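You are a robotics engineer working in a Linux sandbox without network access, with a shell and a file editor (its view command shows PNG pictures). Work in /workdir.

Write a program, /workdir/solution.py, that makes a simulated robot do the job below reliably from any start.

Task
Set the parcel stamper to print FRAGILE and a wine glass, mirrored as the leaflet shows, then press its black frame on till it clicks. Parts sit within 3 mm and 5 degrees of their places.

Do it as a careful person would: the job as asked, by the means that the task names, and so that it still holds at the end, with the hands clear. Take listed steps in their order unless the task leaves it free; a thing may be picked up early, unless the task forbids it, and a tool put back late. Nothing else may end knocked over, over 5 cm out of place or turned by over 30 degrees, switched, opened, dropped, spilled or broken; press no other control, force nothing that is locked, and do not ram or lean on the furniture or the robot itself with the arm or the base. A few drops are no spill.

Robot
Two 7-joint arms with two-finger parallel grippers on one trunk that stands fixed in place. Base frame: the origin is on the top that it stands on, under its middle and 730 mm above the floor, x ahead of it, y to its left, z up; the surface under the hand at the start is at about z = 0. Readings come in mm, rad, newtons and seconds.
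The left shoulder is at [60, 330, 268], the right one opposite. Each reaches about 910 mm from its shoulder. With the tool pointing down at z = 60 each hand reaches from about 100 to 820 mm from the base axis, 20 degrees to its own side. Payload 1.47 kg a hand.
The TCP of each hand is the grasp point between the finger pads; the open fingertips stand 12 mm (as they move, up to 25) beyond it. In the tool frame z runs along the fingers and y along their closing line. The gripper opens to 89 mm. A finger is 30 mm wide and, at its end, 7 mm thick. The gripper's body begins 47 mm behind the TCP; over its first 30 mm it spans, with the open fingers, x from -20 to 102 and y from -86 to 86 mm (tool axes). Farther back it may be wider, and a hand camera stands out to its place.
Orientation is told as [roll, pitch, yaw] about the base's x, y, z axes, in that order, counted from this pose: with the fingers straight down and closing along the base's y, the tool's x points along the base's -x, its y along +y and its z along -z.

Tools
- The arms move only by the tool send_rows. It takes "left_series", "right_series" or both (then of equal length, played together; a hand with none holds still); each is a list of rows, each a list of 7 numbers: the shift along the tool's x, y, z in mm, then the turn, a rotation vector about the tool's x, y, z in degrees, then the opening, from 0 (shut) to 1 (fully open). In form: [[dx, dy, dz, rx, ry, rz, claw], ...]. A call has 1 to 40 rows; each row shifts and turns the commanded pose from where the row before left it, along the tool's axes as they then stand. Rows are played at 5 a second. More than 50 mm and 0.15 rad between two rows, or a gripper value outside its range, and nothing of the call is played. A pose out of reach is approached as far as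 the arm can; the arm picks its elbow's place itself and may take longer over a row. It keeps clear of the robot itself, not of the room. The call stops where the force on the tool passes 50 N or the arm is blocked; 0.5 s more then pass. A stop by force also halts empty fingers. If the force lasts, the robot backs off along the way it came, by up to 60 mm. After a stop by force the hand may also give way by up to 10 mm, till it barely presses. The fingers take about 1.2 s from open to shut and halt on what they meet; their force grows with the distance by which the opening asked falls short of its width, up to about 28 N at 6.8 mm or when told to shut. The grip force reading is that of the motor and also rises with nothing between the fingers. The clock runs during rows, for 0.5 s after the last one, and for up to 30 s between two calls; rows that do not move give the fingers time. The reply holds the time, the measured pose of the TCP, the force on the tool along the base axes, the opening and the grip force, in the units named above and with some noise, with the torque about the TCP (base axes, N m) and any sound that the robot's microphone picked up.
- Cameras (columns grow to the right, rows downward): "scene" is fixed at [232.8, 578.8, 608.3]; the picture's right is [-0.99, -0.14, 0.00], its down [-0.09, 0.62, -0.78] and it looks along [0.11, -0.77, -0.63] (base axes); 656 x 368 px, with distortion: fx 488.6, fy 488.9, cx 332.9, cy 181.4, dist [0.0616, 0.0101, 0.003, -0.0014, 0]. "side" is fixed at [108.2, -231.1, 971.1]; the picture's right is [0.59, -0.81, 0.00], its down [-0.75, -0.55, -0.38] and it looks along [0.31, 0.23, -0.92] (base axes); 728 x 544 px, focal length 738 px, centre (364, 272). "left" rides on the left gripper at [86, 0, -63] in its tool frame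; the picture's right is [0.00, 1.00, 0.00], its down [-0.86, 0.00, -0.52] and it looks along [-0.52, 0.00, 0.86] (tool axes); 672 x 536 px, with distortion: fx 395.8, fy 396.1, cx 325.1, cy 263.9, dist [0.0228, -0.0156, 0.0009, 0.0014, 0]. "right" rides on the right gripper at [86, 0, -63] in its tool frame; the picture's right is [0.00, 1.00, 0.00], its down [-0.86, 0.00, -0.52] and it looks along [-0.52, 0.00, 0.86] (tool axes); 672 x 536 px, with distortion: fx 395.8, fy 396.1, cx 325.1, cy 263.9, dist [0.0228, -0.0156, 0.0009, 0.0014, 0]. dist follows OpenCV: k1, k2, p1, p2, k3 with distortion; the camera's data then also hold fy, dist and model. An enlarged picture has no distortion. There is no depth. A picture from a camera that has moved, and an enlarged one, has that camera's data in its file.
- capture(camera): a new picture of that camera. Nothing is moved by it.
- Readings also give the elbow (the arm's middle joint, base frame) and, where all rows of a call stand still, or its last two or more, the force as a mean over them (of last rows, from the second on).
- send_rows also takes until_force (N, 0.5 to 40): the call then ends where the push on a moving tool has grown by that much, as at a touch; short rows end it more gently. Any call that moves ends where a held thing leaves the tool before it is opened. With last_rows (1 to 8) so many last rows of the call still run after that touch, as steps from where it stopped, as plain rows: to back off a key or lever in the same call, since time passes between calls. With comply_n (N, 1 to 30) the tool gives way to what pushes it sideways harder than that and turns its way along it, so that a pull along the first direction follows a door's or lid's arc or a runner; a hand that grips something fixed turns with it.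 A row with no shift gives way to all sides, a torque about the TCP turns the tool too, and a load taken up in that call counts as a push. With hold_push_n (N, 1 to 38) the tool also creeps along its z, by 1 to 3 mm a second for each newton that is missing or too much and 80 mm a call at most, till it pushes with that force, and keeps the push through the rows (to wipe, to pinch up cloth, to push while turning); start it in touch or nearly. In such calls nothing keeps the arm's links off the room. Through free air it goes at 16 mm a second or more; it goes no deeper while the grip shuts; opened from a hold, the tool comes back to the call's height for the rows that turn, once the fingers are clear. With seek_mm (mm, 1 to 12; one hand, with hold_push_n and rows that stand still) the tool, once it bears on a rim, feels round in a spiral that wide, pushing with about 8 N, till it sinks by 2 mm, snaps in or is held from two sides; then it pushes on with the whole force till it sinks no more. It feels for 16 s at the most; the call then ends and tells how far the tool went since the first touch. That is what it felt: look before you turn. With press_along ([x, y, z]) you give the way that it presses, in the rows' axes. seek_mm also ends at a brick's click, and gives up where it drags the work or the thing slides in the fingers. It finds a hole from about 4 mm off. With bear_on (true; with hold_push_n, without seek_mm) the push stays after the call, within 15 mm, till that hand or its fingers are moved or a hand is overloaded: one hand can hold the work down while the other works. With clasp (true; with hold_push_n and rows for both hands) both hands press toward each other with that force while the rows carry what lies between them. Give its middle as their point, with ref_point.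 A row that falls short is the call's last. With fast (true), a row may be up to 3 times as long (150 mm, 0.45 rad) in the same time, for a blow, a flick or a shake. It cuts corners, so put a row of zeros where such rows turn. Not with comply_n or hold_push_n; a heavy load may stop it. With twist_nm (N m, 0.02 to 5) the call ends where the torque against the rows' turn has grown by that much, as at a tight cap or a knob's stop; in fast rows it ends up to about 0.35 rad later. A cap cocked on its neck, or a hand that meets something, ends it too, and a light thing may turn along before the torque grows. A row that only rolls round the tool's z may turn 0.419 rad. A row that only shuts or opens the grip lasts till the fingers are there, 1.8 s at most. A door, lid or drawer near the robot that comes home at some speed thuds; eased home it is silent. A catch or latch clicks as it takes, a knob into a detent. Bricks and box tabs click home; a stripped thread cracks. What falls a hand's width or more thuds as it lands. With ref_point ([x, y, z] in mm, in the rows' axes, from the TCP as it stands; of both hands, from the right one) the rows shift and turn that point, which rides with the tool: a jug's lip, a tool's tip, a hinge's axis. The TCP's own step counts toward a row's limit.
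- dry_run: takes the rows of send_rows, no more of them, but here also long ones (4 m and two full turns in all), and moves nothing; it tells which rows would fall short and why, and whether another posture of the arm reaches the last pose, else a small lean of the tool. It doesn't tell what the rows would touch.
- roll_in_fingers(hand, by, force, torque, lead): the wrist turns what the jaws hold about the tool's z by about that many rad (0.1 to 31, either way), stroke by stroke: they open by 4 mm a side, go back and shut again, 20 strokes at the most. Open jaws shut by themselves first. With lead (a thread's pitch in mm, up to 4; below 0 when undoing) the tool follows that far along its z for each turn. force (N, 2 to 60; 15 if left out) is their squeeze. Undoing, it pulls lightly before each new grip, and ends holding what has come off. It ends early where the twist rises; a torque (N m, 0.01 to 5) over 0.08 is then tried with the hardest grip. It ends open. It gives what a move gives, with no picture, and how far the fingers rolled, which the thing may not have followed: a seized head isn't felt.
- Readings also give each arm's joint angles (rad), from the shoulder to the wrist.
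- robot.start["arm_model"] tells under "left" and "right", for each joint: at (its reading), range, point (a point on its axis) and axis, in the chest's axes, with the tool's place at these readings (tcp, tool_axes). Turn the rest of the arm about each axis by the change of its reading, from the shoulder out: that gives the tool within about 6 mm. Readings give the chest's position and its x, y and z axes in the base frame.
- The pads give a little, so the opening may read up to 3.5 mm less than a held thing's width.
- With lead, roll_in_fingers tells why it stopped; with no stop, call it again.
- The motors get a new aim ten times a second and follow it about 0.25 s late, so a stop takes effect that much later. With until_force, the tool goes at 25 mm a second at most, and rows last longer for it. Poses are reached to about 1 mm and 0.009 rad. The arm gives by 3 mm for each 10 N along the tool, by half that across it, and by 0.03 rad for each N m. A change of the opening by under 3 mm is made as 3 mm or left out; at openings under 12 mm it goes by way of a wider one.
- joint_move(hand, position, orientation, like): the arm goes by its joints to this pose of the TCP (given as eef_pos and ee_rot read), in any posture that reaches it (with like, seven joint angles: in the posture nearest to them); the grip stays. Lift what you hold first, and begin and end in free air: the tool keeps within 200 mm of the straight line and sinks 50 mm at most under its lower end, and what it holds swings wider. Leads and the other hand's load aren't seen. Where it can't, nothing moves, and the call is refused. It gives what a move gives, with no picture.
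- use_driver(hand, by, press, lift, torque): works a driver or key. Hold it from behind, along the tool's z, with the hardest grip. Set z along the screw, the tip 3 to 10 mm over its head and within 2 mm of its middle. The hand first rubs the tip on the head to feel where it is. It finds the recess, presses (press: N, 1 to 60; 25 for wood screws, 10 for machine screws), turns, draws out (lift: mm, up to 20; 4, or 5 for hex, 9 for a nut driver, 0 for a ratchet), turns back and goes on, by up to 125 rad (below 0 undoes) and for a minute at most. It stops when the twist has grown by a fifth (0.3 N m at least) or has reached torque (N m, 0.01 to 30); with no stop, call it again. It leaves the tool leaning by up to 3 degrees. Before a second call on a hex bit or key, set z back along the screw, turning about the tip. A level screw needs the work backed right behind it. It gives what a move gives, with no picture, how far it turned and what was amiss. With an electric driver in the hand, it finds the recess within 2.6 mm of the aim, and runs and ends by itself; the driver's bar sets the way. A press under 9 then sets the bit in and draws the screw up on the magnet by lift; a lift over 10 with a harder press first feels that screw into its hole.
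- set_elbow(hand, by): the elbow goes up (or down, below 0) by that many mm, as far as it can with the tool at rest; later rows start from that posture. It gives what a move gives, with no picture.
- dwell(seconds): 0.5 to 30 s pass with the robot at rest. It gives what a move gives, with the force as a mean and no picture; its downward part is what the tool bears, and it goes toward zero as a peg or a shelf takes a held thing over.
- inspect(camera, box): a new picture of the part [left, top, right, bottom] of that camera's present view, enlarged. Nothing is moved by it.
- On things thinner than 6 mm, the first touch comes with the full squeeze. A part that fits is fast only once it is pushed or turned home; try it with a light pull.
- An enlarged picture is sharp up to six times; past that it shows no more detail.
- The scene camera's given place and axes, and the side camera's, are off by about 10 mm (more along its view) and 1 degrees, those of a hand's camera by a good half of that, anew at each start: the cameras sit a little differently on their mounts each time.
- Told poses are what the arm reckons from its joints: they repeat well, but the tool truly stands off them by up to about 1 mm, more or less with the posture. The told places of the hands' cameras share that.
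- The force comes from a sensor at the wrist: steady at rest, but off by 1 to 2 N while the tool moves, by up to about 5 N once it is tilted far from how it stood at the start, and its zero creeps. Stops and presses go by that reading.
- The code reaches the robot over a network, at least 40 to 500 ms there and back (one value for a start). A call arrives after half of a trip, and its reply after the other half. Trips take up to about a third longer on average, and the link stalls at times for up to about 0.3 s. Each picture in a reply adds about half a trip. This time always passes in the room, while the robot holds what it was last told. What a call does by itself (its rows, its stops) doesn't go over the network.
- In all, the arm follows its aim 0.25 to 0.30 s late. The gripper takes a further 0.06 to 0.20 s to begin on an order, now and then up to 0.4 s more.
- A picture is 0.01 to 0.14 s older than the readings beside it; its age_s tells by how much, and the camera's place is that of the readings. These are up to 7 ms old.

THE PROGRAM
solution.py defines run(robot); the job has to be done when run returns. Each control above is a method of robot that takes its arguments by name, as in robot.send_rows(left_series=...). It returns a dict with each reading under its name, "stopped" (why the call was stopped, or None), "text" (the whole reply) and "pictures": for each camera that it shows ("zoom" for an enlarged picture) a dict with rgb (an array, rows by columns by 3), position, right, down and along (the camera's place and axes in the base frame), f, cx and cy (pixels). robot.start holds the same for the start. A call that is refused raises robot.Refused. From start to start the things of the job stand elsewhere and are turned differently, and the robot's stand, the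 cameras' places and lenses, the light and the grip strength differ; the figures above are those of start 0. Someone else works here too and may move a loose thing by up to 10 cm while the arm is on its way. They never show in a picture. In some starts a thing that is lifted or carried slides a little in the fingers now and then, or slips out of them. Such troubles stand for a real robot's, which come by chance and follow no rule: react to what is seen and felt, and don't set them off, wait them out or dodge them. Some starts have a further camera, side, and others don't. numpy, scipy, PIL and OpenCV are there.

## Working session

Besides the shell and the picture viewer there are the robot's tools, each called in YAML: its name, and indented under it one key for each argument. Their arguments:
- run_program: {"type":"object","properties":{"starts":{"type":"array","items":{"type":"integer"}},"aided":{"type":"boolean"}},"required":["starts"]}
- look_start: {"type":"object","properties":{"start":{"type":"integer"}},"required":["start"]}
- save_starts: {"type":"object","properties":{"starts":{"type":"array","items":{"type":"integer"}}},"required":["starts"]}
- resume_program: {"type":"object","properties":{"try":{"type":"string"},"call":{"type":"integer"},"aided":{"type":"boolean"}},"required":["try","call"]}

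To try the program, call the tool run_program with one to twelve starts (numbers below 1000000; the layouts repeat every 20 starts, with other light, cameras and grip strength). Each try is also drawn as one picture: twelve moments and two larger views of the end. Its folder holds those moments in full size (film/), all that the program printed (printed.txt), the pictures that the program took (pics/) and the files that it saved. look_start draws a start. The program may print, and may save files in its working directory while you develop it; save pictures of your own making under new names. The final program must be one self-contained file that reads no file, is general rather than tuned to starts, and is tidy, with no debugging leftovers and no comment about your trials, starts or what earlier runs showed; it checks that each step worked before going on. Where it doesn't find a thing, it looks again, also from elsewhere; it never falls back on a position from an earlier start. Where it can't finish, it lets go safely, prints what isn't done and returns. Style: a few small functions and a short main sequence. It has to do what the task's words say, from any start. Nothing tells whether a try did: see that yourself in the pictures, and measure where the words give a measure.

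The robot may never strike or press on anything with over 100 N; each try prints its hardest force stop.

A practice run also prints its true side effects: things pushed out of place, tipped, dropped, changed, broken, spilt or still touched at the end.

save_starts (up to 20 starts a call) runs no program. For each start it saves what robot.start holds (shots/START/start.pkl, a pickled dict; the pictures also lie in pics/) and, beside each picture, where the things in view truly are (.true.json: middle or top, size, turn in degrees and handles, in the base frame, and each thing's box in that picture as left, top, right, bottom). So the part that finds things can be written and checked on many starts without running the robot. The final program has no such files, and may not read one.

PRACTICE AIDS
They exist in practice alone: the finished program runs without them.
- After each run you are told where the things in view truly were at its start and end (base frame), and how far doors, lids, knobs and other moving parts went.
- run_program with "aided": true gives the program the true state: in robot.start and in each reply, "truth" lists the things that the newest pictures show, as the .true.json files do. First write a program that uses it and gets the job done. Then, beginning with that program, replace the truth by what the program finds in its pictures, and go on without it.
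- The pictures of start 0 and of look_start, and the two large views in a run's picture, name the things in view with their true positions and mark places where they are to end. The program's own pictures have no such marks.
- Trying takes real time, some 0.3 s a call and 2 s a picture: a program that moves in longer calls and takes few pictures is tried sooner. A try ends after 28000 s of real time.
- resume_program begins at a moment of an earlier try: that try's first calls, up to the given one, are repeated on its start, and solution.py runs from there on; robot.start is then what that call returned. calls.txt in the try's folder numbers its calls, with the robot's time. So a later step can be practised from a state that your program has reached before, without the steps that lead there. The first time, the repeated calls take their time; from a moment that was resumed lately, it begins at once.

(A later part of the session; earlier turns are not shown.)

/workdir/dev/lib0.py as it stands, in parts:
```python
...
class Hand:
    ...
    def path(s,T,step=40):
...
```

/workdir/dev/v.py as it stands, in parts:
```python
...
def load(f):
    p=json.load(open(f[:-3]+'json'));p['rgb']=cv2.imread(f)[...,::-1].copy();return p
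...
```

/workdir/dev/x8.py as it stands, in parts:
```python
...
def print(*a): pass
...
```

```bash
cd /workdir && python3 - <<'E'
import json,glob,os
from PIL import Image, ImageDraw
tiles=[]
for d in sorted(glob.glob('runs/029_*')+glob.glob('runs/030_*')):
    full=[]
    for f in sorted(glob.glob(d+'/pics/*_zoom.json')):
        j=json.load(open(f))
        if 385<j['position'][2]<415 and j['f']<450: full.append(f)
    extra=full[3:]
    print(os.path.basename(d),len(extra),[os.path.basename(f)[:3] for f in extra])
    for f in extra:
        im=Image.open(f[:-5]+'.png').convert('RGB').resize((336,268))
        ImageDraw.Draw(im).text((4,4),os.path.basename(d)[9:]+' '+os.path.basename(f)[:3],fill=(255,0,0))
        tiles.append(im)
W=6;H=-(-len(tiles)//W)
for k in range(2):
    part=tiles[k*18:(k+1)*18+(9 if k else 0)]
    m=Image.new('RGB',(336*W,268*(-(-len(part)//W))))
    for i,t in enumerate(part): m.paste(t,(336*(i%W),268*(i//W)))
    m.save(f'dev/extra_surveys_{k}.png')
print(len(tiles))
E
```

```text
029_start10002 0 []
029_start1005 10 ['059', '111', '136', '165', '169', '201', '231', '319', '337', '424']
029_start11003 2 ['129', '207']
029_start12004 0 []
029_start2009 2 ['122', '157']
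029_start3012 3 ['226', '243', '276']
029_start4019 2 ['199', '228']
029_start5007 0 []
029_start6011 0 []
029_start7014 0 []
029_start8017 3 ['117', '146', '194']
029_start9001 8 ['198', '216', '245', '272', '318', '345', '372', '472']
030_start13000 0 []
030_start14006 0 []
030_start15008 1 ['097']
030_start16010 0 []
030_start17013 0 []
030_start18015 6 ['059', '127', '183', '208', '238', '379']
030_start19016 0 []
030_start20018 0 []
37
```

View /workdir/dev/extra_surveys_0.png

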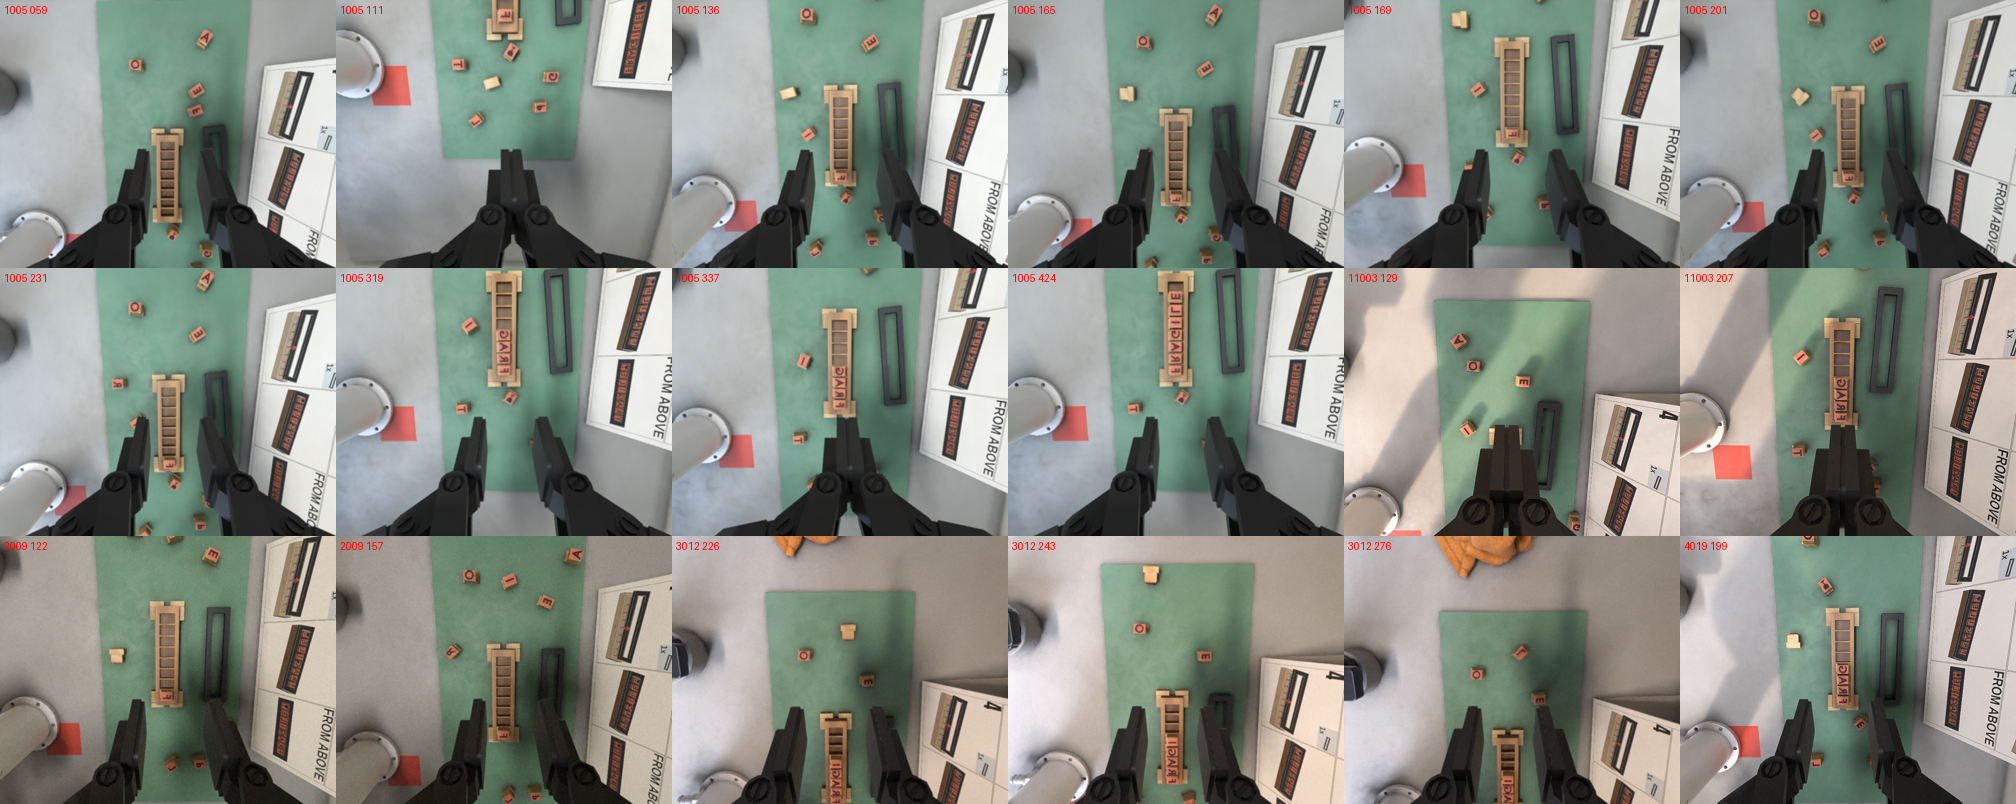

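View /workdir/dev/extra_surveys_1.png

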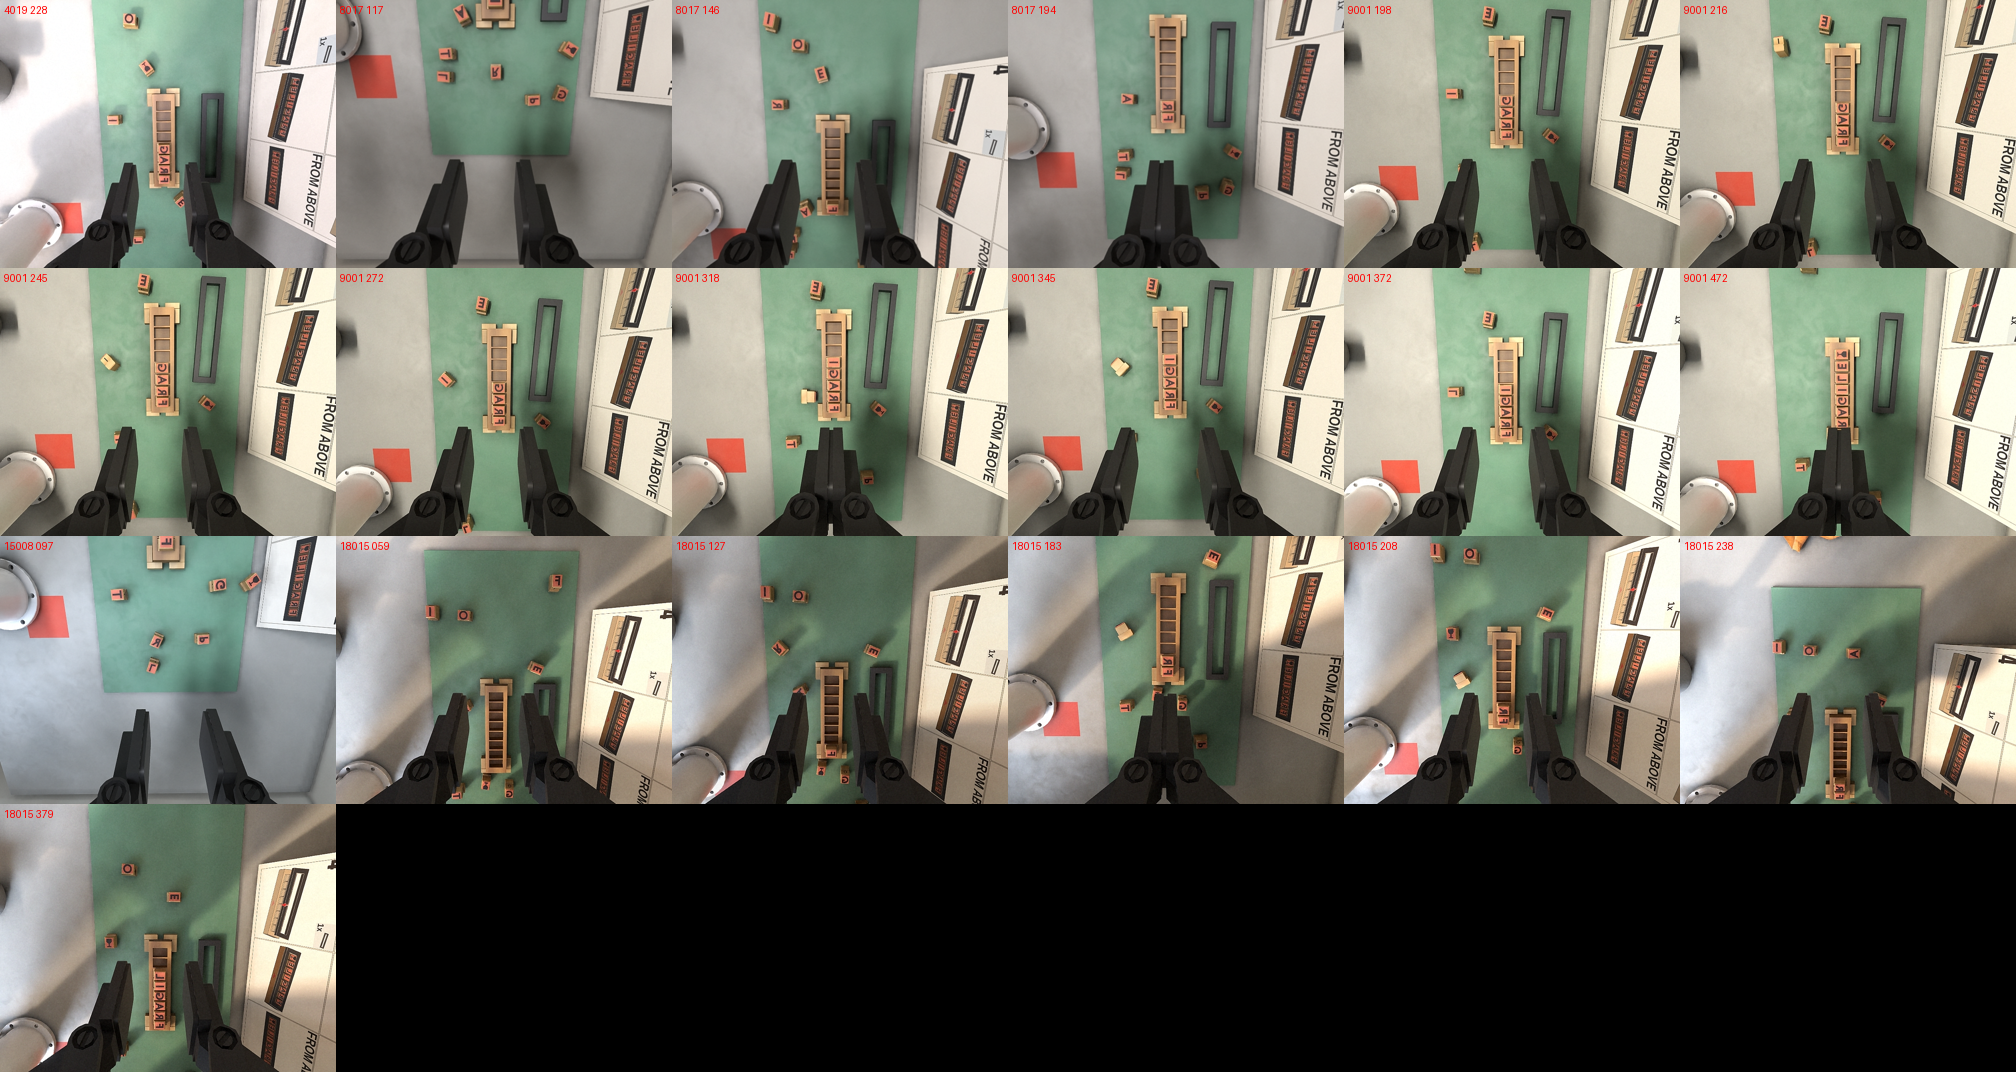

